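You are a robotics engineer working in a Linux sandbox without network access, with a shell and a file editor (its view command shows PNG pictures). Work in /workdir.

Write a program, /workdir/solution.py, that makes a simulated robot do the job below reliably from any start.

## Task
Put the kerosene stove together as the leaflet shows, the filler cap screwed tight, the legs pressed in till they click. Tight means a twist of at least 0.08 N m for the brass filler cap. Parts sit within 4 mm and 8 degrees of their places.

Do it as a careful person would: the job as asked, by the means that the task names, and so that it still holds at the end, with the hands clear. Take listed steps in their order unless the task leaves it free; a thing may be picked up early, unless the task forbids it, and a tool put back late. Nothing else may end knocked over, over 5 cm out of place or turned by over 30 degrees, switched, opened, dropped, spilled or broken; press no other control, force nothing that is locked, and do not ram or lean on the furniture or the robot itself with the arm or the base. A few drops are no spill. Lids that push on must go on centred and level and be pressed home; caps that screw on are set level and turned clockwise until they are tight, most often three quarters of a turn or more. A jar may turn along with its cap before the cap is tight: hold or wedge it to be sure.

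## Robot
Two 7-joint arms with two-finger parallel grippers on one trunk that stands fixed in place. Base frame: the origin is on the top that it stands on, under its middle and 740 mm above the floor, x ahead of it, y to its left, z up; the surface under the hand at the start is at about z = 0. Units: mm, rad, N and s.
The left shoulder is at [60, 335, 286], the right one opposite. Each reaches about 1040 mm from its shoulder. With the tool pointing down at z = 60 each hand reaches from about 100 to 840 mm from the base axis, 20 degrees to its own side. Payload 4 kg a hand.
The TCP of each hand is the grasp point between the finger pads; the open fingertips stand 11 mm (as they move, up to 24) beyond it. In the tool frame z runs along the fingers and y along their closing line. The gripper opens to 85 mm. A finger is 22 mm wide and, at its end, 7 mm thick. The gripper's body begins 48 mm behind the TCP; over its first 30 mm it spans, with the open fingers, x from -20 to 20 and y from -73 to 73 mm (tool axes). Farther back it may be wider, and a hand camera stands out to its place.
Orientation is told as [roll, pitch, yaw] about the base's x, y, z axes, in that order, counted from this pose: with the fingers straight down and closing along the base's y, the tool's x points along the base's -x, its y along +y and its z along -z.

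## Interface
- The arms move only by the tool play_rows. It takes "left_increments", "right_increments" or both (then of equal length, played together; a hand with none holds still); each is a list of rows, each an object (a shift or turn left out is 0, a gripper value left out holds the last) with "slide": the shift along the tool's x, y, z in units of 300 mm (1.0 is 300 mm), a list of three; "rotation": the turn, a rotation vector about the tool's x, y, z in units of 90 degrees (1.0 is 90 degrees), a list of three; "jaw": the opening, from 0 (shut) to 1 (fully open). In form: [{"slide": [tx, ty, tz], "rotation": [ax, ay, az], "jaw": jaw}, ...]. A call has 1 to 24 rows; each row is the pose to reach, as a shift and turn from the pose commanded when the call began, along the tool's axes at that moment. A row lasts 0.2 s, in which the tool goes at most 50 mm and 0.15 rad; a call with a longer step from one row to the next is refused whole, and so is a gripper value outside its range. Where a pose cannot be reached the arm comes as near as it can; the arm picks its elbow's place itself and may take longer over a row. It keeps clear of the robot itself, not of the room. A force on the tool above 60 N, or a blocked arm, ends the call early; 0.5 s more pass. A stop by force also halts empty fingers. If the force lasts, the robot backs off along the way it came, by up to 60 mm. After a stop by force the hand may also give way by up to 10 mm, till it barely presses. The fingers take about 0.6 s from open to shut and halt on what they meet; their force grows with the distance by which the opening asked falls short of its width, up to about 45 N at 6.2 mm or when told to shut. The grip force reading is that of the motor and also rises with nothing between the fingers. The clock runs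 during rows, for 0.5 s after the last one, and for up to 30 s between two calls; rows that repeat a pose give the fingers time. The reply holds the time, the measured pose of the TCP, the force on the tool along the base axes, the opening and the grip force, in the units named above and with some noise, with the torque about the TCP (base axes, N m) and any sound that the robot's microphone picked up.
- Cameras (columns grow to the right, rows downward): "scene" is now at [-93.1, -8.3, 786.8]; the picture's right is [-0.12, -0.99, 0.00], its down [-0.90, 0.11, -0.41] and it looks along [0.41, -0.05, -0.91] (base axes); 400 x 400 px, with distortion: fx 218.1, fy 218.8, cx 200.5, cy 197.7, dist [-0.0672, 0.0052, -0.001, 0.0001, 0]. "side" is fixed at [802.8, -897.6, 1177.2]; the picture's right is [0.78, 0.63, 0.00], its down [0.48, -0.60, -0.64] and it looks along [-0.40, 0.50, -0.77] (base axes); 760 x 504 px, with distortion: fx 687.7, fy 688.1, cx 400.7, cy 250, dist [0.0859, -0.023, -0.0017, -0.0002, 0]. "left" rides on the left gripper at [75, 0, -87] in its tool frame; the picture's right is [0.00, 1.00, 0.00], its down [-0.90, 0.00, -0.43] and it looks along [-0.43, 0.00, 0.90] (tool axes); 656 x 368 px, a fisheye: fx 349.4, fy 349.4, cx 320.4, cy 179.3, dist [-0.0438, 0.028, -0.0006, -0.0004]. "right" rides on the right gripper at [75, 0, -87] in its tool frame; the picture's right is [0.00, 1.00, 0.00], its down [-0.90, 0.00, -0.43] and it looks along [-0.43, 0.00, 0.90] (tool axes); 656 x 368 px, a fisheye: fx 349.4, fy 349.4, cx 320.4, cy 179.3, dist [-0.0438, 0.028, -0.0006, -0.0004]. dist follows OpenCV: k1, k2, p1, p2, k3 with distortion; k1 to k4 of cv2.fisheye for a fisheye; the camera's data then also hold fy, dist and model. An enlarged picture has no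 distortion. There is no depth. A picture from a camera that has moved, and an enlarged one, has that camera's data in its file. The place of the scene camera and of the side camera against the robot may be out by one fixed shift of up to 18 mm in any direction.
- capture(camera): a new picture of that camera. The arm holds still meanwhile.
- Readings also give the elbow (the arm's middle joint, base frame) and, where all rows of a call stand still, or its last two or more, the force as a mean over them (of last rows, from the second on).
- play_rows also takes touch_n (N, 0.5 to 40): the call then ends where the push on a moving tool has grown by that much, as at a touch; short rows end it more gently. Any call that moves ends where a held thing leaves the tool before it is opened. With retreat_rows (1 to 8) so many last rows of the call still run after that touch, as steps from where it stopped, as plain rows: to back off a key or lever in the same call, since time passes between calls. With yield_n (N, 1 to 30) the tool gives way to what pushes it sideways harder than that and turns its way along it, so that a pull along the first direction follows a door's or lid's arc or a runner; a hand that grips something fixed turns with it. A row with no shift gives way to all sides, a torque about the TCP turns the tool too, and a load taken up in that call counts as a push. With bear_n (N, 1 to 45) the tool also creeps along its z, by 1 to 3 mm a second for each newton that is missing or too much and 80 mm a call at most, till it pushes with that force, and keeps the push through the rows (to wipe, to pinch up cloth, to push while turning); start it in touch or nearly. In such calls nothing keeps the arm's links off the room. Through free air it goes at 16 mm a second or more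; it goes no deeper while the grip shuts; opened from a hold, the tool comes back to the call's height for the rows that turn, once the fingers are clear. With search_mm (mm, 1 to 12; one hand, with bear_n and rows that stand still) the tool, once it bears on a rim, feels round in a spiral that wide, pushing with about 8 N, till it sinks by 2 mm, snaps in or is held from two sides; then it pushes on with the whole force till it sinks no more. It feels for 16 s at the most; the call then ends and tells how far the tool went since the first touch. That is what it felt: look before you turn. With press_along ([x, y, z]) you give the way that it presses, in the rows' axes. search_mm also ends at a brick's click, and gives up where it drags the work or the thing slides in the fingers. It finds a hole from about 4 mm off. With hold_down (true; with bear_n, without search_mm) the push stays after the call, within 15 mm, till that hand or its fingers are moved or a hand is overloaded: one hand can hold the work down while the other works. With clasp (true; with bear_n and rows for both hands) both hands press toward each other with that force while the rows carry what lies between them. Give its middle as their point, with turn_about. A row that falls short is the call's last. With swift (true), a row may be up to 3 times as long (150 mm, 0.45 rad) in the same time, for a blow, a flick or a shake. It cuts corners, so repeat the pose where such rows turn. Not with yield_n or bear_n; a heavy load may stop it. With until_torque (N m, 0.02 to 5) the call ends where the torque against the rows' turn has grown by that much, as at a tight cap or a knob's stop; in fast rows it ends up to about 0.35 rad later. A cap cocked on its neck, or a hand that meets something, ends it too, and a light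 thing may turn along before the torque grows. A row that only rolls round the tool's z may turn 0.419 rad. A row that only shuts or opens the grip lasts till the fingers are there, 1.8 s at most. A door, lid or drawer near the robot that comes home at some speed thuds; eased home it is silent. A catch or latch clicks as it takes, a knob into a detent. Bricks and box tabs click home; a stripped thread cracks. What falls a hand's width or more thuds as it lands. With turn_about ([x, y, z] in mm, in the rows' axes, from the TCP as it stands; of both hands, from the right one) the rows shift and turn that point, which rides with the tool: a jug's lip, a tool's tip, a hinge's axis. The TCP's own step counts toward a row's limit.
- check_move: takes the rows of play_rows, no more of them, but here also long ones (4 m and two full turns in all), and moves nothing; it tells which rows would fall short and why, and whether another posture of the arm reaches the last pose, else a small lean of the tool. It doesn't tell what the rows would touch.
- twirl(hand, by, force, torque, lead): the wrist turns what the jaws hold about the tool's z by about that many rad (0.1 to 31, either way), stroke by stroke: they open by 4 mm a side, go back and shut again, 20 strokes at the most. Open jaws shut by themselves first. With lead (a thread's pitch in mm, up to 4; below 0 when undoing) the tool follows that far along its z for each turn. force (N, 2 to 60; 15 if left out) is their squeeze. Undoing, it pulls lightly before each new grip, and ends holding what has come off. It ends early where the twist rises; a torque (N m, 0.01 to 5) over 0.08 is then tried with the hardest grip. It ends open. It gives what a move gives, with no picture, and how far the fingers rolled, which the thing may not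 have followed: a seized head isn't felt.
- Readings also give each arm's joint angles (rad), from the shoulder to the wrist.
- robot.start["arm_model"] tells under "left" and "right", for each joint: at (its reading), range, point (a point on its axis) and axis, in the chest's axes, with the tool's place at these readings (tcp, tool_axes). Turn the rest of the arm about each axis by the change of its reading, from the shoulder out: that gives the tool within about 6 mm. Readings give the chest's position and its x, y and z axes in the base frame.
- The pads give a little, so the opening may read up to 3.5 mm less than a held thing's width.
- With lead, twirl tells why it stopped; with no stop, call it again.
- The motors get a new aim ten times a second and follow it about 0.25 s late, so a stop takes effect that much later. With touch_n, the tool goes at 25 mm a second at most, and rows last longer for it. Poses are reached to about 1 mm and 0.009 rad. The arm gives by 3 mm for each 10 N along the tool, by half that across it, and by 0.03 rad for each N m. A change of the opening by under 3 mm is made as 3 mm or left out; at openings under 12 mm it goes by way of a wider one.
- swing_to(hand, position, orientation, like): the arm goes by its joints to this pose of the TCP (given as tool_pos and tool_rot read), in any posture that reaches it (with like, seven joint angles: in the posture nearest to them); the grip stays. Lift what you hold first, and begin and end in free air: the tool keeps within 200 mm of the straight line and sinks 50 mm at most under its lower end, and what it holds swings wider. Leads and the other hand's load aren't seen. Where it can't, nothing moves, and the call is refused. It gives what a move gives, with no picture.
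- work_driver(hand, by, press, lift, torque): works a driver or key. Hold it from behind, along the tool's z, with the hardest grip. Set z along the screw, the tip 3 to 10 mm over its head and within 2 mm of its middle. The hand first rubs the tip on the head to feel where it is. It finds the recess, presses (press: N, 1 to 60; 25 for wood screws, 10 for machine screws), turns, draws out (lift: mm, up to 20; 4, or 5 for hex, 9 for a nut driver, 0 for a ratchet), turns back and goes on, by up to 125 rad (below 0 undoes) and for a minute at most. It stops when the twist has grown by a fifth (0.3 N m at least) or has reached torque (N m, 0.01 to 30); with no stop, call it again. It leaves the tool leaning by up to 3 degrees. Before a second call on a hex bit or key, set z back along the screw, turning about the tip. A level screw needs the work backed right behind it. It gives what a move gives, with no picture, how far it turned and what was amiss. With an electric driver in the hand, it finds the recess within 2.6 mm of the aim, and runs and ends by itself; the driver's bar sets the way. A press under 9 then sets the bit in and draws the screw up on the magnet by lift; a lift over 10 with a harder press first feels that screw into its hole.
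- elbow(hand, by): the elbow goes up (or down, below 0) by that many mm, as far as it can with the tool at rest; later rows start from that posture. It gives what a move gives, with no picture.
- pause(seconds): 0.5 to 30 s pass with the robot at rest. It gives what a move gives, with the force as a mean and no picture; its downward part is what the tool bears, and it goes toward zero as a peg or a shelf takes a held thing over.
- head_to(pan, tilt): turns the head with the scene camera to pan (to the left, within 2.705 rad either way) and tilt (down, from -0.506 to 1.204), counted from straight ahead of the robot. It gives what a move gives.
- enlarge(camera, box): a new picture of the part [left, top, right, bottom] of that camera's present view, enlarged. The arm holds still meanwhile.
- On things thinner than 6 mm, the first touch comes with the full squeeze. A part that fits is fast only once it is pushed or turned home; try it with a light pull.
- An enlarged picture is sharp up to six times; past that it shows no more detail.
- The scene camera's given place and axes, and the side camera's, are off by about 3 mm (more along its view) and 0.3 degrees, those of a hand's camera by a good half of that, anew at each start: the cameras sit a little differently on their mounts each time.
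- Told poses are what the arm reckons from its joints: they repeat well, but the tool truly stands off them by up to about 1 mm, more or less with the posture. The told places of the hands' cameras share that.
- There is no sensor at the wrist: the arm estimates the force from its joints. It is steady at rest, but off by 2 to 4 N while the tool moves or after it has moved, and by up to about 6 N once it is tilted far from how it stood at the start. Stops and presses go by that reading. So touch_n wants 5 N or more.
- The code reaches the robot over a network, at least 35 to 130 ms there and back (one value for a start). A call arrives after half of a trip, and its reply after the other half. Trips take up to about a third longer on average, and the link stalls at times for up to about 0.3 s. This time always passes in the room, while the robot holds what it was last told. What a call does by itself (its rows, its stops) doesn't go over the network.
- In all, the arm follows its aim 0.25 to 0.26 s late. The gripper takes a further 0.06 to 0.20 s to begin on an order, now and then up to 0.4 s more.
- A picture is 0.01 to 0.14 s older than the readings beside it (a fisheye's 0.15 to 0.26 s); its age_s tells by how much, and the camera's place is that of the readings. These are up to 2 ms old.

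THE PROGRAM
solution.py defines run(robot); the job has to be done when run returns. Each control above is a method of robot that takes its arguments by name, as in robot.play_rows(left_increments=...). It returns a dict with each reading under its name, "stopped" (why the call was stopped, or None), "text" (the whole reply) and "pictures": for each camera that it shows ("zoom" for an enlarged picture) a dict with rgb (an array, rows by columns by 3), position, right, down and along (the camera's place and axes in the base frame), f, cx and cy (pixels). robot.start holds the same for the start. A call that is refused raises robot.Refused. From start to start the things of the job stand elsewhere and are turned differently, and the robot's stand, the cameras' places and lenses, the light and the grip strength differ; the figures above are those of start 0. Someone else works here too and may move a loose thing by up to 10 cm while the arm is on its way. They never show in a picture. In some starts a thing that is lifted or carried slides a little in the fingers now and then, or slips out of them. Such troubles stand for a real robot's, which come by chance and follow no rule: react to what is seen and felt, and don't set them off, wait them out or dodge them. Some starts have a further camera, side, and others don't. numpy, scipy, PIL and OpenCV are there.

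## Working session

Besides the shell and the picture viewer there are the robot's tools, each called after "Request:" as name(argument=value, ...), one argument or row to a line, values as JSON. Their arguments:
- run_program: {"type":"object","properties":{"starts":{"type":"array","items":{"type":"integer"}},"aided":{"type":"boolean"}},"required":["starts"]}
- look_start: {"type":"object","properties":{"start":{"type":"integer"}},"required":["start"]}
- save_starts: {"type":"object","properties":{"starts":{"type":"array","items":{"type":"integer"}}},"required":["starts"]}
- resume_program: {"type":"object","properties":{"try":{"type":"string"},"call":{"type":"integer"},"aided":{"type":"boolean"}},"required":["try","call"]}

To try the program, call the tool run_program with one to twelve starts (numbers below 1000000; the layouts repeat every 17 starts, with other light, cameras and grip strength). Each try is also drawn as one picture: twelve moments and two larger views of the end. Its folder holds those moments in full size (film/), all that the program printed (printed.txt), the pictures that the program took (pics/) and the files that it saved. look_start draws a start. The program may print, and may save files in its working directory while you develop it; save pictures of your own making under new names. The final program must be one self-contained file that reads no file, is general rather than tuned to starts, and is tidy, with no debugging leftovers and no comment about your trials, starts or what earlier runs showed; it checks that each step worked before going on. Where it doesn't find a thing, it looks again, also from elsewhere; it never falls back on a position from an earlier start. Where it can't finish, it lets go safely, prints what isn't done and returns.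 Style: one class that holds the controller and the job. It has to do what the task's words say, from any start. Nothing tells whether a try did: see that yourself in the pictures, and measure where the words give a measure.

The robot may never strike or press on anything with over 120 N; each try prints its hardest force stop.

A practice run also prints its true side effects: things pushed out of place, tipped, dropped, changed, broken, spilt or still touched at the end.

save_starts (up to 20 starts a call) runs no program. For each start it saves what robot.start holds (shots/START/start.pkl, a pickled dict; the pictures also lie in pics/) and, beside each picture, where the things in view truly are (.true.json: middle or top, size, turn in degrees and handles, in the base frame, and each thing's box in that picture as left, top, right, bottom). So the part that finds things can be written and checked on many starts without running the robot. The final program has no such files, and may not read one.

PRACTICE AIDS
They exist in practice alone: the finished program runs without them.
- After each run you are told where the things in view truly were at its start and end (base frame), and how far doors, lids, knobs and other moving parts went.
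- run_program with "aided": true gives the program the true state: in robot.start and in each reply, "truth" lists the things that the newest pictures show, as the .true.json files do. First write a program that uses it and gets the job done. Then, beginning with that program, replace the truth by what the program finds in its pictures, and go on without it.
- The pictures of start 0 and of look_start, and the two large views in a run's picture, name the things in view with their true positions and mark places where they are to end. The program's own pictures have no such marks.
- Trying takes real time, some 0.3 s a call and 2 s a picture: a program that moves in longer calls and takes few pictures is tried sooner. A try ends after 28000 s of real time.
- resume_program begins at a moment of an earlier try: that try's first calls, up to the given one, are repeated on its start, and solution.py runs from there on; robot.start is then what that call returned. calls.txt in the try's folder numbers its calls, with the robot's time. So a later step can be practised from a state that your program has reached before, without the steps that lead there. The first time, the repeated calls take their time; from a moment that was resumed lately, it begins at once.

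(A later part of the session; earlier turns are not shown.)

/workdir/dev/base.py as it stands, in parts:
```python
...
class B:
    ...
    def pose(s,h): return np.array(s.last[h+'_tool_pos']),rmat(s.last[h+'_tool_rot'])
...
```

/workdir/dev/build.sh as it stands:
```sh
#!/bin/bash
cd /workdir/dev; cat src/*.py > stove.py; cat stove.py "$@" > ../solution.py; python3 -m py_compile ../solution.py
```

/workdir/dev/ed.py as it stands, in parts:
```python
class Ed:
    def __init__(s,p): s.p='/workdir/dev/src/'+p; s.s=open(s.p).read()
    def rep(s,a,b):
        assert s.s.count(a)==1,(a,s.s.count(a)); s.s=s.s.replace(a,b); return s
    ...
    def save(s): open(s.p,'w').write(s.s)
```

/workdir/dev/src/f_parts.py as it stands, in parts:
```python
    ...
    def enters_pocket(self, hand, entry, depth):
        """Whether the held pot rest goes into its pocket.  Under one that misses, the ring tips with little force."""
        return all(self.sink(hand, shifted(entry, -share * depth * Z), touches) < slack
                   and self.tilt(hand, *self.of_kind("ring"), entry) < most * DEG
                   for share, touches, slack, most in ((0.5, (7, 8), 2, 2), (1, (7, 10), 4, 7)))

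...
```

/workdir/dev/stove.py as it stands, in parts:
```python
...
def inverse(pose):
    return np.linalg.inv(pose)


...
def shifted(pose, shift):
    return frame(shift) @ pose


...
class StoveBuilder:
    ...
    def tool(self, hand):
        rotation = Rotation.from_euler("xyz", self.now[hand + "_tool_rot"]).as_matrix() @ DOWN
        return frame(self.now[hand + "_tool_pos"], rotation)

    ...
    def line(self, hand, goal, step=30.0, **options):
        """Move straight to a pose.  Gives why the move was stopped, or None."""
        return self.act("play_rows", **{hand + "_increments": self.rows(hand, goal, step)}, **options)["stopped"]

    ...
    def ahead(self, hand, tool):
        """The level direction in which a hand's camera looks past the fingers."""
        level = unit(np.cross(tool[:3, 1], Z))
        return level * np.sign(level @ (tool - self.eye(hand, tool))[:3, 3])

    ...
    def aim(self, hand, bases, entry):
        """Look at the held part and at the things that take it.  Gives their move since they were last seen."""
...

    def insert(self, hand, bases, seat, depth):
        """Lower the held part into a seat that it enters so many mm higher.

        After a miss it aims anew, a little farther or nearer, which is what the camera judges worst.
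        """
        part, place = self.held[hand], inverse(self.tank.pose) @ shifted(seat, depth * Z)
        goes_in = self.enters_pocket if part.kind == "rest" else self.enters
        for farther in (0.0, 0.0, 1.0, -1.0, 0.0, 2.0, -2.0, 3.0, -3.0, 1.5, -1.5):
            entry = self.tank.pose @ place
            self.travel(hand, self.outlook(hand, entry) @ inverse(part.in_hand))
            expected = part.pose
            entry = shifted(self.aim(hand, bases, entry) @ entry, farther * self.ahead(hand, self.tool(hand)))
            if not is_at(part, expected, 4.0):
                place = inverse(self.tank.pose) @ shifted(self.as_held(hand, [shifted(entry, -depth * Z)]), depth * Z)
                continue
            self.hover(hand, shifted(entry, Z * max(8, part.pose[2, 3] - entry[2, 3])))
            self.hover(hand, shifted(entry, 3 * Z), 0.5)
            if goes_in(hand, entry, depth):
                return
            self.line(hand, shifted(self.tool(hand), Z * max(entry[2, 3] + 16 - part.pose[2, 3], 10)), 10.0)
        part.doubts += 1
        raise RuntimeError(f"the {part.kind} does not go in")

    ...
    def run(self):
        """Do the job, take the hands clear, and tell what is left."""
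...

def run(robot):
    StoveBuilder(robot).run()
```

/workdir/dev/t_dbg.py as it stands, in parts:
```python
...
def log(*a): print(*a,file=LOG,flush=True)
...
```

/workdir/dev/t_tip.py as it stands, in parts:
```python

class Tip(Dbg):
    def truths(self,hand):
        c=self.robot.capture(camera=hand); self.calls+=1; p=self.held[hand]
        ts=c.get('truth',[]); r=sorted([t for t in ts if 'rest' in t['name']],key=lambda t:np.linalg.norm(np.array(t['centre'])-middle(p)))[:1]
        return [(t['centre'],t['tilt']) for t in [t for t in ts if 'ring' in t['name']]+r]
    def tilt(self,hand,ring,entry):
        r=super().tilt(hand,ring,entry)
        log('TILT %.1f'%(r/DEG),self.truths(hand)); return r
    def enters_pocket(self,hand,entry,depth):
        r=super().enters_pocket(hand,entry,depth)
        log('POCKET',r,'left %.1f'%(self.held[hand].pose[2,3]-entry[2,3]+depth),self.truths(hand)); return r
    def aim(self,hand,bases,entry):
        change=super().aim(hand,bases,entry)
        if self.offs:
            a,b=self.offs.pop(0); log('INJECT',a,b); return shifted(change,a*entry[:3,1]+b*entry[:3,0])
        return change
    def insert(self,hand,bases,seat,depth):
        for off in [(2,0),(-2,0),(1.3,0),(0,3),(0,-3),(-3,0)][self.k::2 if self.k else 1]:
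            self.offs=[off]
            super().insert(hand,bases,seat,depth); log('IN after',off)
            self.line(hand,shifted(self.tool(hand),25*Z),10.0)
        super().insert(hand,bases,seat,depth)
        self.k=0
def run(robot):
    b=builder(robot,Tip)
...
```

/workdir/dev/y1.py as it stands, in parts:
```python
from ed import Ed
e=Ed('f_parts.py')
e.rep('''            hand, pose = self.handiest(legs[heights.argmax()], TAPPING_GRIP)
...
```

```bash
cd /workdir/runs; n=$(grep -n "CHECKPOINT 98" 044_start100/log.txt | cut -d: -f1); sed -n "$((n+10)),$((n+150))p" 044_start100/log.txt | grep -v "touch_n': 14" | cut -c1-150
```

```text
  fit rest [17, 18] s=0.60 at [ 177.29 -406.42   -0.24] moved [-0.01 -0.24 -0.44] [ 0.    0.   -0.01]
  #108 1153.0 play_ r [192.3, -400.5, 37.2] [0.002, 0.526, 0.334] F [-1.7, -0.2, -0.3] w 19.1 {'touch_n': 9}  
  #109 1154.3 play_ r [192.3, -400.5, 37.3] [0.002, 0.526, 0.334] F [-1.8, 0.0, -0.2] w 9.2   
  #110 1156.7 play_ r [192.6, -400.7, 83.3] [0.002, 0.526, 0.334] F [-1.6, 1.7, -1.3] w 9.2 {'touch_n': 20}  
  #111 1159.1 play_ r [192.3, -400.3, 263.0] [0.002, 0.526, 0.334] F [-3.2, 1.1, -0.1] w 9.2   
  #112 1163.1 swing r [328.5, -256.5, 254.1] [-0.012, 0.449, 1.716] F [-1.1, 1.1, -0.1] w 8.7  [0.693, 0.133, 0.0, 2.009, 0.407, 1.26, -2.292] 
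  #113 1165.8 swing r [251.8, 28.4, 263.8] [0.004, 0.527, -3.129] F [-1.0, 0.6, 0.4] w 8.7  [1.44, 0.222, -0.031, 1.902, 0.621, 1.051, -1.785] 
  #115 1168.2 pause r [252.2, 28.3, 243.6] [0.004, 0.525, -3.131] F [-1.8, 1.3, -1.6] w 8.7   
  view 19 right zoom 1.9
  fit rest [19] s=0.48 at [267.78  29.16 203.78] moved [-0.51  0.82 -2.27] [ 0.14  0.22 -0.  ]
  fit rest [19] s=0.45 at [265.09  29.13 203.99] moved [-0.6   0.83 -0.55] [ 0.22  0.   -0.  ]
  fit rest [19] s=0.63 at [270.9   29.19 204.84] moved [ 0.01  0.83 -2.71] [ 0.27  0.53 -0.  ]
  fit ring [19] s=0.59 at [292.37  29.06 176.72] moved [-1.04  0.63  0.72] [-0.19 -0.47 -0.47]
INJECT 2 0
  #122 1177.1 play_ r [212.3, 27.2, 228.7] [0.012, 0.544, 3.14] F [-1.7, 1.4, 2.3] w 8.7 {'touch_n': 7}  stopped in row 10 (right hand): the force on 
  #123 1178.9 play_ r [212.0, 27.3, 228.6] [0.012, 0.543, 3.14] F [-1.7, 1.1, 2.7] w 8.7 {'touch_n': 8}  stopped in row 6 (right hand): the force on t
POCKET False left 8.0 [([292.0, 29.0, 184.0], 0), ([231.0, 27.0, 206.0], 1)]
  #125 1179.9 play_ r [212.1, 26.5, 244.7] [0.011, 0.543, 3.14] F [-1.3, 1.9, -1.5] w 8.7   
  #126 1181.5 swing r [248.3, 28.3, 244.7] [0.004, 0.532, -3.138] F [-1.3, 2.3, 0.0] w 8.7  [1.447, 0.251, -0.042, 1.937, 0.653, 1.014, -1.857] 
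  #127 1182.5 pause r [247.9, 28.6, 244.5] [0.005, 0.532, -3.138] F [-1.2, 2.0, 0.0] w 8.7   
  view 20 right zoom 1.9
  fit rest [20] s=0.46 at [264.32  29.44 205.37] moved [ 0.07  0.96 -1.69] [ 0.26  0.07 -0.  ]
  fit rest [20] s=0.38 at [263.08  29.4  202.57] moved [ 1.42  0.93 -2.97] [-0.08 -0.08  0.  ]
  fit rest [20] s=0.55 at [267.37  29.48 207.39] moved [ 0.54  0.99 -1.19] [ 0.5   0.76 -0.  ]
  fit rest [20] s=0.59 at [267.02  29.5  205.45] moved [ 0.15  0.18 -0.43] [ 0.06  0.54 -0.  ]
  fit ring [20] s=0.55 at [292.45  29.3  176.22] moved [0.15 0.22 0.22] [-0.16 -0.17  0.01]
  #133 1190.8 play_ r [211.5, 28.7, 223.6] [0.014, 0.55, -3.135] F [-0.8, 0.8, 0.4] w 8.7 {'touch_n': 7}  
  #134 1191.8 pause r [211.9, 28.6, 223.8] [0.012, 0.55, -3.134] F [-0.8, 0.8, 0.4] w 8.7   
  view 21 right zoom 1.3
  fit ring [21] s=0.58 at [292.55  29.5  175.81] moved [ 0.12  0.17 -0.19] [-0.27 -0.35 -0.18]
  fit ring [21] s=0.58 at [292.55  29.5  175.81] moved [ 0.19  0.17 -2.59] [-0.26  3.08 -0.18]
  fit ring [21] s=0.30 at [292.99  29.58 180.15] moved [ 0.85  0.25 -0.64] [-0.88  1.33 -0.15]
  fit ring [21] s=0.27 at [292.78  29.45 181.99] moved [ 1.15  0.13 -1.95] [-0.26  2.62 -0.27]
TILT 0.2 [([292.0, 29.0, 184.0], 0), ([231.0, 29.0, 202.0], 1)]
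  #137 1195.3 play_ r [212.2, 28.8, 219.6] [0.012, 0.55, -3.136] F [-0.5, 0.6, 1.0] w 8.7 {'touch_n': 7}  
  #138 1196.3 pause r [212.1, 28.8, 219.6] [0.012, 0.55, -3.136] F [-0.1, 0.7, 0.9] w 8.7   
  view 22 right zoom 1.3
  fit ring [22] s=0.57 at [292.53  29.42 176.03] moved [0.1  0.09 0.03] [ 0.07 -0.26  0.07]
  fit ring [22] s=0.57 at [292.53  29.4  176.02] moved [ 0.17  0.08 -2.38] [0.08 3.14 0.09]
  fit ring [22] s=0.48 at [292.38  29.74 176.25] moved [ 0.24  0.41 -4.53] [-0.54  5.8  -0.38]
  fit ring [22] s=0.23 at [292.21  29.53 182.82] moved [ 0.58  0.2  -1.12] [-0.52  2.   -0.53]
TILT 0.3 [([292.0, 29.0, 184.0], 0), ([231.0, 29.0, 198.0], 1)]
POCKET True left -1.2 [([292.0, 29.0, 184.0], 0), ([231.0, 29.0, 198.0], 1)]
IN after (2, 0)
  #142 1199.3 play_ r [211.5, 28.6, 244.2] [0.012, 0.55, 3.14] F [-1.7, -0.1, -1.1] w 8.7   
  #143 1200.5 play_ r [211.9, 28.4, 274.0] [0.012, 0.55, 3.14] F [-0.5, -0.2, -1.1] w 8.7   
  #144 1201.5 swing r [249.1, 27.4, 274.1] [0.012, 0.543, -3.133] F [-0.3, -0.9, -0.7] w 8.7  [1.438, 0.215, -0.058, 1.881, 0.63, 1.101, -1.798] 
  #146 1204.3 pause r [247.7, 27.6, 244.6] [0.012, 0.543, -3.133] F [-1.5, 0.5, -0.4] w 8.7   
  view 23 right zoom 1.9
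  fit rest [23] s=0.40 at [263.57  28.3  206.05] moved [-0.89  1.02 -1.29] [ 0.26  0.08 -0.  ]
  fit rest [23] s=0.41 at [263.17  28.27 204.87] moved [ 1.27  1.01 -0.92] [ 0.14  0.45 -0.  ]
  fit rest [23] s=0.59 at [267.19  28.32 205.79] moved [ 0.16  1.02 -3.1 ] [-0.24  0.23 -0.  ]
  fit rest [23] s=0.61 at [266.35  28.33 204.48] moved [-0.9   0.03 -1.28] [-0.5   0.21 -0.  ]
  fit ring [23] s=0.60 at [292.35  29.35 176.16] moved [-0.08  0.02  0.16] [-0.02 -0.1   0.07]
INJECT -2 0
  #150 1211.6 play_ r [214.2, 28.3, 228.2] [-0.007, 0.557, -3.136] F [-2.2, 1.0, 0.5] w 8.7 {'touch_n': 7}  stopped in row 10 (right hand): the force 
  #151 1212.7 pause r [214.2, 28.4, 228.2] [-0.007, 0.555, -3.136] F [-2.1, 1.1, 0.0] w 8.7   
  view 24 right zoom 1.3
  fit ring [24] s=0.58 at [292.61  29.31 175.88] moved [ 0.27 -0.04 -0.12] [ 0.12 -0.29  0.02]
  fit ring [24] s=0.58 at [292.6   29.24 175.87] moved [ 0.33 -0.12 -2.52] [0.24 3.1  0.11]
  fit ring [24] s=0.29 at [292.69  29.35 180.17] moved [ 0.64 -0.   -0.62] [-0.44  0.57  0.38]
  fit ring [24] s=0.25 at [292.31  29.21 182.27] moved [ 0.77 -0.15 -1.67] [0.33 1.91 0.58]
TILT 0.2 [([292.0, 29.0, 184.0], 0), ([234.0, 29.0, 206.0], 2)]
  #154 1215.9 play_ r [214.1, 28.5, 228.1] [-0.007, 0.559, -3.138] F [-2.3, 1.1, 0.4] w 8.7 {'touch_n': 7}  stopped in row 5 (right hand): the force o
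  #155 1217.8 play_ r [213.7, 28.7, 228.0] [-0.007, 0.557, -3.142] F [-2.9, 0.9, -0.4] w 8.7 {'touch_n': 10}  stopped in row 7 (right hand): the force
POCKET False left 6.0 [([292.0, 29.0, 184.0], 0), ([233.0, 29.0, 206.0], 2)]
  #157 1218.8 play_ r [214.2, 28.5, 246.9] [-0.009, 0.546, -3.133] F [-1.4, 1.2, -1.1] w 8.7   
  #158 1220.2 swing r [249.8, 26.6, 246.0] [-0.007, 0.548, -3.138] F [0.3, -0.2, 0.1] w 8.7  [1.435, 0.243, -0.063, 1.953, 0.679, 1.009, -1.881] 
  #159 1221.2 pause r [249.3, 26.8, 246.0] [-0.007, 0.548, -3.138] F [-0.2, -0.2, -0.1] w 8.7   
  view 25 right zoom 1.9
  fit rest [25] s=0.51 at [266.17  28.17 206.53] moved [-0.08  1.   -2.3 ] [ 0.3  -0.05 -0.  ]
  fit rest [25] s=0.42 at [264.13  28.11 206.86] moved [ 0.45  0.95 -0.41] [0.23 0.5  0.  ]
  fit rest [25] s=0.57 at [268.87  28.05 207.88] moved [ 0.06  0.87 -2.51] [0.18 1.07 0.01]
  fit rest [25] s=0.60 at [268.64  27.97 207.87] moved [ 0.51 -0.3   1.89] [0.18 0.32 0.  ]
  fit ring [25] s=0.60 at [292.58  29.29 176.29] moved [ 0.24 -0.06  0.29] [-0.03 -0.15 -0.03]
  #163 1228.4 play_ r [214.0, 27.6, 228.6] [0.002, 0.546, -3.135] F [-1.3, 0.9, 1.8] w 8.7 {'touch_n': 7}  stopped in row 9 (right hand): the force on
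  #164 1230.2 play_ r [213.7, 27.6, 228.5] [0.002, 0.551, -3.136] F [-0.7, 0.6, 2.7] w 8.7 {'touch_n': 8}  stopped in row 6 (right hand): the force on
POCKET False left 8.3 [([292.0, 29.0, 184.0], 0), ([233.0, 28.0, 207.0], 1)]
  #166 1231.2 play_ r [213.6, 27.3, 244.2] [0.0, 0.55, -3.137] F [-0.5, -0.8, -1.2] w 8.7   
  #167 1232.5 swing r [248.7, 27.1, 244.6] [0.0, 0.55, -3.137] F [-1.7, 2.0, -1.1] w 8.7  [1.47, 0.25, -0.028, 1.951, 0.672, 1.009, -1.878] 
  #168 1233.6 pause r [249.0, 27.1, 244.3] [0.002, 0.55, -3.137] F [-1.7, 2.0, -1.2] w 8.7   
  view 26 right zoom 1.9
  fit rest [26] s=0.51 at [265.68  28.05 206.53] moved [-0.34  0.93 -0.63] [ 0.41  0.57 -0.  ]
  fit rest [26] s=0.44 at [263.43  27.99 204.41] moved [-0.03  0.88 -1.19] [0.23 0.03 0.  ]
  fit rest [26] s=0.56 at [269.01  27.91 205.84] moved [ 0.43  0.78 -2.89] [ 0.06 -0.08  0.  ]
  fit rest [26] s=0.66 at [268.21  27.9  206.01] moved [-0.21 -0.01 -0.19] [0.03 0.03 0.  ]
  fit ring [26] s=0.59 at [292.26  29.24 176.24] moved [-0.3  -0.05  0.24] [-0.01 -0.22 -0.01]
  #175 1242.8 play_ r [213.4, 27.2, 228.4] [0.002, 0.551, -3.136] F [-0.9, 0.4, 3.6] w 8.7 {'touch_n': 7}  stopped in row 9 (right hand): the force on
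  #176 1244.8 play_ r [212.9, 27.3, 228.3] [0.0, 0.557, -3.138] F [-1.5, -0.4, 4.4] w 8.7 {'touch_n': 8}  stopped in row 6 (right hand): the force on 
POCKET False left 8.2 [([292.0, 29.0, 184.0], 0), ([232.0, 28.0, 207.0], 2)]
  #178 1245.8 play_ r [212.8, 27.4, 244.3] [0.0, 0.555, -3.138] F [-0.5, 1.2, 0.5] w 8.7   
  #179 1247.2 swing r [248.9, 26.8, 244.4] [0.0, 0.555, -3.14] F [-0.8, 1.2, -0.3] w 8.7  [1.466, 0.251, -0.037, 1.953, 0.681, 1.012, -1.892] 
  #180 1248.3 pause r [248.4, 26.9, 244.5] [0.0, 0.557, -3.138] F [-0.9, 1.0, -0.3] w 8.7   
  view 27 right zoom 1.9
  fit rest [27] s=0.49 at [265.57  28.19 205.54] moved [-0.11  1.21 -1.94] [-0.3  0.1 -0. ]
  fit rest [27] s=0.44 at [263.5   28.16 204.38] moved [ 0.37  1.18 -1.51] [ 0.   -0.05  0.  ]
  fit rest [27] s=0.61 at [268.64  28.2  206.52] moved [ 0.41  1.21 -2.55] [-0.37  0.53  0.  ]
  fit rest [27] s=0.66 at [267.75  28.25 206.4 ] moved [-0.13  0.48  0.05] [-0.16  0.67 -0.  ]
  fit ring [27] s=0.58 at [292.62  29.37 176.59] moved [0.38 0.13 0.59] [ 0.01 -0.2  -0.02]
  #184 1255.0 play_ r [215.2, 26.6, 228.6] [0.0, 0.557, -3.138] F [0.4, 0.2, 2.0] w 8.7 {'touch_n': 7}  stopped in row 9 (right hand): the force on th
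  #185 1256.7 play_ r [214.9, 26.8, 228.6] [0.0, 0.557, -3.138] F [0.4, -0.4, 2.7] w 8.7 {'touch_n': 8}  stopped in row 6 (right hand): the force on t
POCKET False left 8.2 [([292.0, 29.0, 184.0], 0), ([234.0, 27.0, 207.0], 2)]
  #187 1257.7 play_ r [214.4, 26.6, 244.5] [0.0, 0.555, -3.138] F [0.5, 0.0, -1.4] w 8.7   
  #188 1259.0 swing r [249.3, 26.4, 243.8] [0.002, 0.566, -3.138] F [-1.5, 0.7, -0.6] w 8.7  [1.464, 0.255, -0.045, 1.957, 0.696, 1.014, -1.908] 
  #189 1260.0 pause r [248.9, 26.8, 244.1] [0.002, 0.566, -3.138] F [-1.6, 0.8, -0.8] w 8.7   
  view 28 right zoom 1.9
  fit rest [28] s=0.43 at [266.79  27.9  205.69] moved [ 0.28  1.09 -1.55] [ 0.3  -1.14  0.  ]
  fit rest [28] s=0.42 at [263.46  27.85 205.49] moved [-0.52  1.06 -0.14] [ 0.23  0.29 -0.  ]
  fit rest [28] s=0.55 at [269.41  27.88 206.09] moved [ 0.36  1.07 -2.76] [-0.07  0.33  0.  ]
  fit rest [28] s=0.67 at [268.13  27.87 206.37] moved [-0.47 -0.2   0.19] [ 0.13  0.69 -0.  ]
  fit ring [28] s=0.57 at [292.32  29.35 176.58] moved [-0.27 -0.02  0.58] [-0.03 -0.27 -0.04]
  #193 1266.8 play_ r [213.1, 27.3, 228.3] [0.002, 0.584, -3.129] F [-1.2, -0.1, 2.7] w 8.7 {'touch_n': 7}  stopped in row 9 (right hand): the force o
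  #194 1268.6 play_ r [213.1, 27.7, 227.5] [0.002, 0.584, -3.129] F [-2.2, -0.1, 3.0] w 8.7 {'touch_n': 8}  stopped in row 6 (right hand): the force o
POCKET False left 7.8 [([292.0, 29.0, 185.0], 2), ([233.0, 28.0, 206.0], 3)]
  #196 1269.6 play_ r [213.6, 27.3, 244.0] [0.002, 0.583, -3.128] F [-1.7, 2.3, -1.0] w 8.7   
  #197 1271.0 swing r [248.5, 26.8, 243.2] [0.0, 0.576, -3.138] F [-0.3, 1.3, -2.2] w 8.7  [1.466, 0.258, -0.056, 1.962, 0.71, 1.018, -1.93] 
  #198 1272.0 pause r [248.0, 27.0, 243.3] [0.002, 0.576, -3.137] F [-0.2, 1.3, -2.2] w 8.7   
```

```bash
cd /workdir/dev; cat > /tmp/e45.py <<'E'
import sys; sys.path.insert(0,'/workdir/dev')
from ed import Ed
e=Ed('f_parts.py')
e.rep('''        After a miss it aims anew, a little farther or nearer, which is what the camera judges worst.
''','''        After a miss it aims anew: a little farther or nearer, which is what the camera judges worst, or to a side.
''')
e.rep('''        for farther in (0.0, 0.0, 1.0, -1.0, 0.0, 2.0, -2.0, 3.0, -3.0, 1.5, -1.5):
''','''        for farther, aside in zip((0, 0, 1, -1, 0, 0, 0, 2, -2, 3, -3), (0, 0, 0, 0, 1.2, -1.2, 0, 0, 0, 0, 0)):
''')
e.rep('''            expected = part.pose
            entry = shifted(self.aim(hand, bases, entry) @ entry, farther * self.ahead(hand, self.tool(hand)))
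''','''            expected, ahead = part.pose, self.ahead(hand, self.tool(hand))
            entry = shifted(self.aim(hand, bases, entry) @ entry, farther * ahead + aside * np.cross(Z, ahead))
''')
e.save()
E
python3 /tmp/e45.py; python3 - <<'E'
s=open('t_tip.py').read()
a=s.index("    def insert(self"); b=s.index("def run(robot)")
s=s[:a]+'''    def insert(self,hand,bases,seat,depth):
        rel=inverse(self.tank.pose)@seat
        for off in self.plans.pop(0):
            self.offs=list(off)
            super().insert(hand,bases,self.tank.pose@rel,depth); log('IN after',off)
            self.line(hand,shifted(self.tool(hand),25*Z),10.0)
        super().insert(hand,bases,self.tank.pose@rel,depth)
'''+s[b:].replace("b.k=1","b.plans=[[],[[(0,4.5),(2,0)],[(-2,0)],[(0,-4.5)],[(1.6,0)]*8],[[(0,4.5),(2,0)],[(-2,0)],[(-1.6,0)]*8]]")
open('t_tip.py','w').write(s)
E
./build.sh t_dbg.py t_state.py t_tip.py; awk 'length>120' stove.py
```

```text
(no output)
```

Request:
resume_program(
  try="038_start100",
  call=567,
  aided=true,
)

```text
start 100: the program ran to its end; ended at 1042 s after 5 calls; force stops 0; side effects: ker rest is still touched; picture: runs/045_start100/film.png
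truly, at the start (base frame, mm): stiff wick middle [203.0, 285.0, 33.0], turned -124.0 degrees; stiff wick middle [236.0, 263.0, 33.0], turned -124.0 degrees; stiff wick middle [181.0, 252.0, 33.0], turned -124.0 degrees; stiff wick middle [214.0, 230.0, 33.0], turned -124.0 degrees; stiff wick middle [159.0, 219.0, 33.0], turned -124.0 degrees; stiff wick middle [192.0, 197.0, 33.0], turned -124.0 degrees; narrow flame tube middle [316.0, 305.0, 40.0], turned -118.0 degrees; brass flame spreader middle [271.0, 415.0, 13.0], turned -5.0 degrees; wide flame tube middle [480.0, 295.0, 44.0], turned 127.0 degrees; stove top ring middle [377.0, -207.0, 8.0], turned -90.0 degrees; iron pot rest middle [175.0, -407.0, 15.0], turned 19.0 degrees; iron pot rest middle [334.0, -419.0, 15.0], turned -72.0 degrees; iron pot rest middle [245.0, -390.0, 15.0], turned 180.0 degrees; brass filler cap middle [306.0, 488.0, 9.0], turned 125.0 degrees; stove leg middle [144.0, -58.0, 74.0], turned -53.0 degrees; stove leg middle [172.0, -94.0, 74.0], turned -53.0 degrees
truly, at the end (base frame, mm): stiff wick middle [262.0, 12.0, 79.0], turned -135.0 degrees; stiff wick middle [291.0, -5.0, 79.0], turned -150.0 degrees; stiff wick middle [263.0, 46.0, 79.0], turned -135.0 degrees; narrow flame tube middle [292.0, 28.0, 119.0], turned -133.0 degrees; brass flame spreader middle [293.0, 28.0, 165.0], turned -19.0 degrees; wide flame tube middle [293.0, 28.0, 123.0], turned 81.0 degrees; stove top ring middle [292.0, 28.0, 184.0], turned -90.0 degrees; iron pot rest middle [175.0, -407.0, 15.0], turned 19.0 degrees; iron pot rest middle [334.0, -419.0, 15.0], turned -72.0 degrees; iron pot rest middle [328.0, 88.0, 220.0], turned 60.0 degrees; brass filler cap middle [206.0, 29.0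, 59.0], turned 37.0 degrees; stove leg middle [255.0, 94.0, 120.0], turned 90.0 degrees; stove leg middle [254.0, -36.0, 120.0], turned 119.0 degrees; stove leg middle [367.0, 28.0, 120.0], turned 0.0 degrees; stove tank middle [292.0, 29.0, 45.0], turned -90.0 degrees; wick stand middle [198.0, 242.0, 14.0], turned -124.0 degrees
```

```bash
cd /workdir/runs; tail -30 045_start100/log.txt | cut -c1-200
```

```text
  #1 1037.6 pause r [324.8, 85.3, 218.6] [0.002, -0.297, 1.052] F [-0.7, 1.1, 3.5] w 8.7   
  #2 1039.9 play_ r [324.2, 84.9, 244.6] [0.004, -0.295, 1.051] F [-1.7, 2.7, -2.4] w 8.7   
  #3 1040.9 swing r [329.0, 88.5, 243.0] [0.004, -0.274, 1.042] F [-1.3, 0.8, -1.7] w 8.7  [1.464, 0.361, 0.651, 1.738, -0.349, 0.866, -2.777] 
  #4 1042.0 pause r [328.7, 88.5, 243.3] [0.004, -0.274, 1.042] F [-1.3, 0.8, -1.6] w 8.7   
  view 1 right zoom 1.8
  fit rest [1] s=0.62 at [329.65  88.83 204.43] moved [ 2.3   2.35 -0.36] [ 0.2  -0.07 -0.  ]
  fit rest [1] s=0.64 at [329.71  89.23 204.05] moved [ 0.9   0.26 -1.55] [ 0.35  0.22 -0.  ]
  fit rest [1] s=0.19 at [325.04  83.58 203.19] moved [-0.85 -0.41 -0.79] [-1.32  0.78  0.01]
  fit rest [1] s=0.64 at [329.73  89.16 204.08] moved [ 1.71  0.41 -1.64] [ 0.97  0.04 -0.  ]
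  fit ring [1] s=0.62 at [293.41  28.49 175.79] moved [ 0.91 -0.01 -0.21] [0.05 0.43 0.84]
Traceback (most recent call last):
  File "solution.py", line 2353, in run
    b.insert('right',[ring],b.seat(step),9); b.release('right'); b.confirm('right',part,b.seat(step))
    ~~~~~~~~^^^^^^^^^^^^^^^^^^^^^^^^^^^^^^^
  File "solution.py", line 2345, in insert
    super().insert(hand,bases,self.tank.pose@rel,depth)
    ~~~~~~~~~~~~~~^^^^^^^^^^^^^^^^^^^^^^^^^^^^^^^^^^^^^
  File "solution.py", line 1917, in insert
    entry = shifted(self.aim(hand, bases, entry) @ entry, farther * ahead + aside * np.cross(Z, ahead))
                    ~~~~~~~~^^^^^^^^^^^^^^^^^^^^
  File "solution.py", line 2336, in aim
    if self.offs:
       ^^^^^^^^^
AttributeError: 'Tip' object has no attribute 'offs'

END cpu 2.51567972 clock 1042.0
```

```bash
cd /workdir/dev; sed -i 's/^class Tip(Dbg):/class Tip(Dbg):\n    offs=()/' t_tip.py; ./build.sh t_dbg.py t_state.py t_tip.py
```

```text
(no output)
```

Request:
resume_program(
  try="038_start100",
  call=567,
  aided=true,
)

```text
start 100: the program ran to its end; ended at 1859 s after 656 calls; force stops 0; side effects: none; picture: runs/046_start100/film.png
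truly, at the start (base frame, mm): stiff wick middle [203.0, 285.0, 33.0], turned -124.0 degrees; stiff wick middle [236.0, 263.0, 33.0], turned -124.0 degrees; stiff wick middle [181.0, 252.0, 33.0], turned -124.0 degrees; stiff wick middle [214.0, 230.0, 33.0], turned -124.0 degrees; stiff wick middle [159.0, 219.0, 33.0], turned -124.0 degrees; stiff wick middle [192.0, 197.0, 33.0], turned -124.0 degrees; narrow flame tube middle [316.0, 305.0, 40.0], turned -118.0 degrees; brass flame spreader middle [271.0, 415.0, 13.0], turned -5.0 degrees; wide flame tube middle [480.0, 295.0, 44.0], turned 127.0 degrees; stove top ring middle [377.0, -207.0, 8.0], turned -90.0 degrees; iron pot rest middle [175.0, -407.0, 15.0], turned 19.0 degrees; iron pot rest middle [334.0, -419.0, 15.0], turned -72.0 degrees; iron pot rest middle [245.0, -390.0, 15.0], turned 180.0 degrees; brass filler cap middle [306.0, 488.0, 9.0], turned 125.0 degrees; stove leg middle [144.0, -58.0, 74.0], turned -53.0 degrees; stove leg middle [172.0, -94.0, 74.0], turned -53.0 degrees
truly, at the end (base frame, mm): stiff wick middle [262.0, 12.0, 79.0], turned -135.0 degrees; narrow flame tube middle [293.0, 28.0, 119.0], turned -133.0 degrees; brass flame spreader middle [293.0, 29.0, 165.0], turned -19.0 degrees; wide flame tube middle [293.0, 28.0, 123.0], turned 81.0 degrees; stove top ring middle [292.0, 29.0, 184.0], turned -90.0 degrees; iron pot rest middle [231.0, 29.0, 197.0], turned -180.0 degrees; iron pot rest middle [322.0, -23.0, 197.0], turned -60.0 degrees; iron pot rest middle [323.0, 82.0, 197.0], turned 60.0 degrees; brass filler cap middle [206.0, 29.0, 59.0], turned 37.0 degrees; stove leg middle [255.0, 94.0, 120.0], turned 90.0 degrees; stove leg middle [255.0, -36.0,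 120.0], turned 119.0 degrees; stove leg middle [367.0, 29.0, 120.0], turned 0.0 degrees; stove tank middle [292.0, 29.0, 45.0], turned -90.0 degrees; leg stand middle [173.0, -93.0, 9.0], turned -53.0 degrees; leaflet middle [590.0, -241.0, 133.0], turned -96.0 degrees; wick stand middle [198.0, 242.0, 14.0], turned -124.0 degrees
```

```bash
cd /workdir/runs; grep -E "TILT|POCKET|INJECT|IN after|RELEASED|SAY|TRUTH|CHECKPOINT|Error|END" 046_start100/log.txt | cut -c1-130
```

```text
TILT 0.4 [([292.0, 28.0, 184.0], 0), ([322.0, 81.0, 201.0], 1)]
TILT 0.4 [([292.0, 29.0, 184.0], 1), ([322.0, 82.0, 197.0], 1)]
POCKET True left 0.1 [([292.0, 29.0, 184.0], 1), ([322.0, 82.0, 197.0], 1)]
RELEASED rest [328.29  90.56 181.49] [ 0.03  0.51 60.26]
TRUTH [('iron pot rest', [322.0, 81.0, 197.0], 60.0, 0)] mine [323.79  82.78 197.  ]
CHECKPOINT 23 step 15 rest try 0 clock 1059.9
INJECT 0 4.5
TILT 3.2 [([292.0, 29.0, 186.0], 3), ([227.0, 29.0, 204.0], 1)]
POCKET False left 6.2 [([292.0, 29.0, 186.0], 3), ([227.0, 29.0, 204.0], 1)]
INJECT 2 0
POCKET False left 8.5 [([292.0, 29.0, 184.0], 0), ([232.0, 27.0, 207.0], 1)]
TILT 0.1 [([292.0, 29.0, 184.0], 0), ([231.0, 29.0, 201.0], 2)]
TILT 0.5 [([292.0, 29.0, 184.0], 0), ([231.0, 29.0, 198.0], 2)]
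POCKET True left -0.1 [([292.0, 29.0, 184.0], 0), ([231.0, 29.0, 198.0], 2)]
IN after [(0, 4.5), (2, 0)]
INJECT -2 0
POCKET False left 8.0 [([292.0, 29.0, 185.0], 1), ([232.0, 31.0, 206.0], 3)]
TILT 0.5 [([292.0, 29.0, 184.0], 0), ([232.0, 29.0, 206.0], 4)]
TILT 0.3 [([292.0, 29.0, 184.0], 0), ([232.0, 29.0, 198.0], 3)]
POCKET True left -1.3 [([292.0, 29.0, 184.0], 0), ([232.0, 29.0, 198.0], 3)]
IN after [(-2, 0)]
INJECT 0 -4.5
POCKET False left 6.8 [([292.0, 29.0, 184.0], 0), ([237.0, 28.0, 207.0], 5)]
TILT 0.1 [([292.0, 29.0, 184.0], 0), ([233.0, 28.0, 206.0], 6)]
POCKET False left 6.4 [([292.0, 29.0, 184.0], 0), ([233.0, 28.0, 206.0], 6)]
TILT 5.7 [([291.0, 29.0, 188.0], 6), ([232.0, 28.0, 205.0], 6)]
POCKET False left 5.0 [([291.0, 29.0, 188.0], 6), ([232.0, 28.0, 205.0], 6)]
TILT 0.4 [([292.0, 29.0, 184.0], 0), ([234.0, 28.0, 206.0], 6)]
POCKET False left 6.4 [([292.0, 29.0, 184.0], 0), ([233.0, 28.0, 206.0], 6)]
TILT 5.5 [([292.0, 29.0, 188.0], 5), ([233.0, 27.0, 205.0], 5)]
POCKET False left 5.0 [([292.0, 29.0, 188.0], 5), ([233.0, 27.0, 205.0], 5)]
TILT 0.2 [([292.0, 29.0, 184.0], 0), ([233.0, 29.0, 206.0], 5)]
POCKET False left 6.1 [([292.0, 29.0, 184.0], 0), ([232.0, 29.0, 206.0], 6)]
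POCKET False left 7.7 [([292.0, 29.0, 184.0], 0), ([232.0, 28.0, 206.0], 5)]
TILT 0.5 [([292.0, 29.0, 184.0], 0), ([231.0, 28.0, 202.0], 5)]
TILT 0.7 [([292.0, 29.0, 184.0], 1), ([231.0, 29.0, 198.0], 5)]
POCKET True left -0.1 [([292.0, 29.0, 184.0], 1), ([231.0, 29.0, 198.0], 5)]
IN after [(0, -4.5)]
INJECT 1.6 0
TILT 2.0 [([292.0, 29.0, 185.0], 2), ([233.0, 26.0, 207.0], 5)]
POCKET False left 6.9 [([292.0, 29.0, 185.0], 2), ([233.0, 26.0, 207.0], 5)]
INJECT 1.6 0
TILT 1.9 [([292.0, 29.0, 185.0], 2), ([232.0, 27.0, 207.0], 5)]
POCKET False left 5.0 [([291.0, 29.0, 187.0], 5), ([231.0, 27.0, 205.0], 5)]
INJECT 1.6 0
TILT 2.8 [([292.0, 29.0, 186.0], 3), ([231.0, 27.0, 206.0], 5)]
POCKET False left 6.2 [([292.0, 29.0, 186.0], 3), ([231.0, 27.0, 206.0], 5)]
INJECT 1.6 0
TILT 4.5 [([292.0, 29.0, 187.0], 4), ([234.0, 27.0, 205.0], 5)]
POCKET False left 5.1 [([292.0, 29.0, 187.0], 4), ([234.0, 27.0, 205.0], 5)]
INJECT 1.6 0
TILT 5.2 [([292.0, 29.0, 187.0], 5), ([232.0, 26.0, 205.0], 5)]
POCKET False left 4.9 [([292.0, 29.0, 187.0], 5), ([232.0, 26.0, 205.0], 5)]
INJECT 1.6 0
TILT 0.4 [([292.0, 29.0, 184.0], 0), ([233.0, 29.0, 206.0], 5)]
POCKET False left 6.3 [([292.0, 29.0, 184.0], 0), ([232.0, 29.0, 206.0], 6)]
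INJECT 1.6 0
TILT 2.8 [([292.0, 29.0, 186.0], 3), ([233.0, 27.0, 207.0], 6)]
POCKET False left 7.1 [([292.0, 29.0, 186.0], 3), ([233.0, 27.0, 207.0], 6)]
INJECT 1.6 0
TILT 3.7 [([292.0, 29.0, 186.0], 4), ([230.0, 27.0, 205.0], 5)]
POCKET False left 5.0 [([292.0, 29.0, 186.0], 4), ([230.0, 27.0, 205.0], 5)]
TILT 0.3 [([292.0, 29.0, 184.0], 0), ([235.0, 29.0, 206.0], 6)]
POCKET False left 6.4 [([293.0, 29.0, 184.0], 0), ([233.0, 30.0, 206.0], 5)]
TILT 0.2 [([292.0, 29.0, 184.0], 0), ([230.0, 28.0, 203.0], 5)]
TILT 0.6 [([292.0, 29.0, 184.0], 0), ([231.0, 29.0, 199.0], 5)]
POCKET True left -0.9 [([292.0, 29.0, 184.0], 0), ([231.0, 29.0, 199.0], 5)]
IN after [(1.6, 0), (1.6, 0), (1.6, 0), (1.6, 0), (1.6, 0), (1.6, 0), (1.6, 0), (1.6, 0)]
TILT 0.5 [([292.0, 29.0, 184.0], 0), ([233.0, 29.0, 206.0], 5)]
POCKET False left 6.3 [([292.0, 29.0, 184.0], 0), ([233.0, 29.0, 206.0], 5)]
TILT 0.3 [([292.0, 29.0, 184.0], 0), ([232.0, 29.0, 206.0], 5)]
POCKET False left 5.8 [([292.0, 29.0, 184.0], 0), ([232.0, 28.0, 206.0], 6)]
TILT 0.1 [([292.0, 29.0, 184.0], 0), ([233.0, 28.0, 206.0], 6)]
POCKET False left 5.5 [([292.0, 29.0, 184.0], 0), ([232.0, 29.0, 206.0], 6)]
TILT 0.4 [([292.0, 29.0, 184.0], 0), ([234.0, 29.0, 206.0], 6)]
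POCKET False left 5.0 [([293.0, 29.0, 184.0], 0), ([232.0, 29.0, 205.0], 6)]
TILT 5.7 [([292.0, 29.0, 188.0], 6), ([232.0, 28.0, 205.0], 6)]
POCKET False left 5.0 [([292.0, 29.0, 188.0], 6), ([232.0, 28.0, 205.0], 6)]
POCKET False left 7.9 [([293.0, 29.0, 184.0], 0), ([233.0, 30.0, 206.0], 5)]
TILT 5.4 [([292.0, 29.0, 188.0], 6), ([232.0, 28.0, 205.0], 6)]
POCKET False left 5.0 [([292.0, 29.0, 188.0], 6), ([232.0, 28.0, 205.0], 6)]
TILT 0.2 [([293.0, 29.0, 184.0], 0), ([231.0, 29.0, 203.0], 6)]
TILT 0.3 [([293.0, 29.0, 184.0], 0), ([231.0, 29.0, 199.0], 6)]
POCKET True left -0.4 [([293.0, 29.0, 184.0], 0), ([231.0, 29.0, 199.0], 6)]
RELEASED rest [220.    29.91 181.64] [   0.49    0.08 -179.74]
TRUTH [('iron pot rest', [231.0, 29.0, 197.0], 180.0, 0)] mine [230.67  29.8  197.  ]
CHECKPOINT 468 step 16 rest try 0 clock 1628.6
INJECT 0 4.5
TILT 6.4 [([293.0, 28.0, 188.0], 6), ([326.0, -29.0, 202.0], 1)]
POCKET False left 4.6 [([293.0, 28.0, 188.0], 6), ([326.0, -29.0, 202.0], 1)]
INJECT 2 0
POCKET False left 8.8 [([292.0, 29.0, 184.0], 0), ([325.0, -22.0, 206.0], 1)]
TILT 0.3 [([292.0, 29.0, 184.0], 0), ([322.0, -23.0, 201.0], 1)]
TILT 0.7 [([292.0, 29.0, 184.0], 0), ([322.0, -23.0, 197.0], 1)]
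POCKET True left -0.9 [([292.0, 29.0, 184.0], 0), ([322.0, -23.0, 197.0], 1)]
IN after [(0, 4.5), (2, 0)]
INJECT -2 0
POCKET False left 10.0 [([292.0, 29.0, 184.0], 0), ([320.0, -23.0, 206.0], 0)]
TILT 0.5 [([292.0, 29.0, 184.0], 0), ([322.0, -23.0, 200.0], 1)]
TILT 0.5 [([292.0, 29.0, 184.0], 0), ([322.0, -23.0, 197.0], 1)]
POCKET True left -0.7 [([292.0, 29.0, 184.0], 0), ([322.0, -23.0, 197.0], 1)]
IN after [(-2, 0)]
INJECT -1.6 0
POCKET False left 10.0 [([292.0, 29.0, 184.0], 0), ([321.0, -24.0, 207.0], 2)]
INJECT -1.6 0
POCKET False left 7.9 [([292.0, 29.0, 184.0], 0), ([321.0, -25.0, 206.0], 1)]
INJECT -1.6 0
POCKET False left 9.8 [([292.0, 29.0, 184.0], 0), ([320.0, -23.0, 207.0], 2)]
INJECT -1.6 0
POCKET False left 8.0 [([292.0, 29.0, 184.0], 0), ([322.0, -26.0, 206.0], 1)]
INJECT -1.6 0
POCKET False left 7.6 [([292.0, 29.0, 184.0], 0), ([321.0, -26.0, 206.0], 1)]
INJECT -1.6 0
TILT 0.3 [([292.0, 29.0, 184.0], 0), ([323.0, -23.0, 201.0], 1)]
TILT 0.5 [([292.0, 29.0, 184.0], 0), ([322.0, -23.0, 197.0], 1)]
POCKET True left -0.4 [([292.0, 29.0, 184.0], 0), ([322.0, -23.0, 197.0], 1)]
IN after [(-1.6, 0), (-1.6, 0), (-1.6, 0), (-1.6, 0), (-1.6, 0), (-1.6, 0), (-1.6, 0), (-1.6, 0)]
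INJECT -1.6 0
POCKET False left 8.4 [([292.0, 29.0, 184.0], 0), ([321.0, -24.0, 206.0], 1)]
INJECT -1.6 0
POCKET False left 11.3 [([292.0, 29.0, 184.0], 0), ([321.0, -23.0, 207.0], 2)]
TILT 0.6 [([292.0, 29.0, 184.0], 0), ([322.0, -23.0, 202.0], 1)]
TILT 0.4 [([292.0, 29.0, 184.0], 0), ([322.0, -23.0, 197.0], 1)]
POCKET True left -0.6 [([292.0, 29.0, 184.0], 0), ([322.0, -23.0, 197.0], 1)]
RELEASED rest [328.56 -31.54 181.43] [ -0.29  -0.16 -59.95]
TRUTH [('iron pot rest', [322.0, -23.0, 197.0], -60.0, 0)] mine [323.3  -23.99 197.  ]
END cpu 184.435749807 clock 1856.2
```

```bash
cd /workdir/dev; sed -i 's/(1, (7, 10), 4, 7)))/(1, (7, 10), 4, 4)))/' src/f_parts.py; grep -n "(1, (7, 10)" src/f_parts.py; ./build.sh; awk 'length>120' ../solution.py; python3 unused.py | grep -v nodoc; rm -rf src_047; cp -r src src_047; cp ../solution.py final_047.py; md5sum ../solution.py; diff final_038.py final_047.py
```

```text
325:                   for share, touches, slack, most in ((0.5, (7, 8), 2, 2), (1, (7, 10), 4, 4)))
attrs never read {'favoured'}
8bb62d8f62b8f4f8e588308068df7985  ../solution.py
22a23
> PATIENCE = 1800  # seconds after which a step is not tried anew
1102c1103
<         self.steps = [Record(kind=kind, base=base, place=place, depth=depth, part=None, done=False, tries=0)
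---
>         self.steps = [Record(kind=kind, base=base, place=place, depth=depth, part=None, done=False, tries=0, seconds=0)
1659c1660
<             swept = fingers + np.array([0, 12, 30, 60])[:, None, None] * way
---
>             swept = fingers + np.array([0, 12, 30, 60, 85, 110])[:, None, None] * way
1855c1856
<         sights = [sight(taken, 1.6, 0.015, 0.012, 0.0)]
---
>         sights = [sight(shifted(taken, aside * x), 1.6, 0.015, 0.012, 0.07 * (aside != 0)) for aside in (0, -3, 3)]
1908c1909
<         After a miss it aims anew, a little farther or nearer, which is what the camera judges worst.
---
>         After a miss it aims anew: a little farther or nearer, which is what the camera judges worst, or to a side.
1910,1911c1911,1913
<         part, first, place = self.held[hand], min(depth, 8), inverse(self.tank.pose) @ shifted(seat, depth * Z)
<         for farther in (0.0, 0.0, 1.0, -1.0, 0.0, 2.0, -2.0, 3.0, -3.0, 1.5, -1.5):
---
>         part, place = self.held[hand], inverse(self.tank.pose) @ shifted(seat, depth * Z)
>         goes_in = self.enters_pocket if part.kind == "rest" else self.enters
>         for farther, aside in zip((0, 0, 1, -1, 0, 0, 0, 2, -2, 3, -3), (0, 0, 0, 0, 1.2, -1.2, 0, 0, 0, 0, 0)):
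1914,1915c1916,1917
<             expected = part.pose
<             entry = shifted(self.aim(hand, bases, entry) @ entry, farther * self.ahead(hand, self.tool(hand)))
---
>             expected, ahead = part.pose, self.ahead(hand, self.tool(hand))
>             entry = shifted(self.aim(hand, bases, entry) @ entry, farther * ahead + aside * np.cross(Z, ahead))
1921,1924c1923
<             if self.sink(hand, shifted(entry, -first * Z), (7, 8)) > first / 2 and part.kind != "rest":
<                 self.feel(hand)
<             entered = part.pose[2, 3] < entry[2, 3] - first / 2
<             if entered and self.sink(hand, shifted(entry, -depth * Z), (7, 10)) < max(4, depth - 11):
---
>             if goes_in(hand, entry, depth):
1929a1929,1952
>     def enters(self, hand, entry, depth):
>         """Whether the held part goes so many mm down from where it enters its seat, if need be after feeling for it."""
>         first = min(depth, 8)
>         if self.sink(hand, shifted(entry, -first * Z), (7, 8)) > first / 2:
>             self.feel(hand)
>         entered = self.held[hand].pose[2, 3] < entry[2, 3] - first / 2
>         return entered and self.sink(hand, shifted(entry, -depth * Z), (7, 10)) < max(4, depth - 11)
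> 
>     def enters_pocket(self, hand, entry, depth):
>         """Whether the held pot rest goes into its pocket.  Under one that misses, the ring tips with little force."""
>         return all(self.sink(hand, shifted(entry, -share * depth * Z), touches) < slack
>                    and self.tilt(hand, *self.of_kind("ring"), entry) < most * DEG
>                    for share, touches, slack, most in ((0.5, (7, 8), 2, 2), (1, (7, 10), 4, 4)))
> 
>     def tilt(self, hand, ring, entry):
>         """The angle by which the ring is seen to have tipped under a pot rest."""
>         view, outward = self.view(hand, self.around(ring, 0)), unit((entry[:3, 3] - middle(ring)) * (1, 1, 0))
>         hinge, axis = ring.pose[:3, 3] + 40 * outward, np.cross(Z, outward)
>         sights = [Record(model=ring.model, pose=twisted(ring.pose, np.append(0 * Z, angle * axis), hinge))
>                   for angle in (0.0, 0.06, 0.12, 0.2)]
>         freedom = freedom_of([2 * X, 2 * Y, 2 * Z], [0.035 * axis, 0.015 * outward, 0.015 * Z])
>         best = max(sights, key=lambda seen: fit([view], seen, [*self.standing(ring), self.held[hand]], freedom))
>         return angle_between(best.pose[:3, 2], entry[:3, 2])
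> 
2185,2187c2208,2209
<             step = left[0]
<             step.tries += 1
<             if step.tries > 12:
---
>             step, began = left[0], self.now["clock"]
>             if step.tries >= 12 or step.seconds > PATIENCE:
2192a2215
>             step.tries, step.seconds = step.tries + 1, step.seconds + self.now["clock"] - began
```

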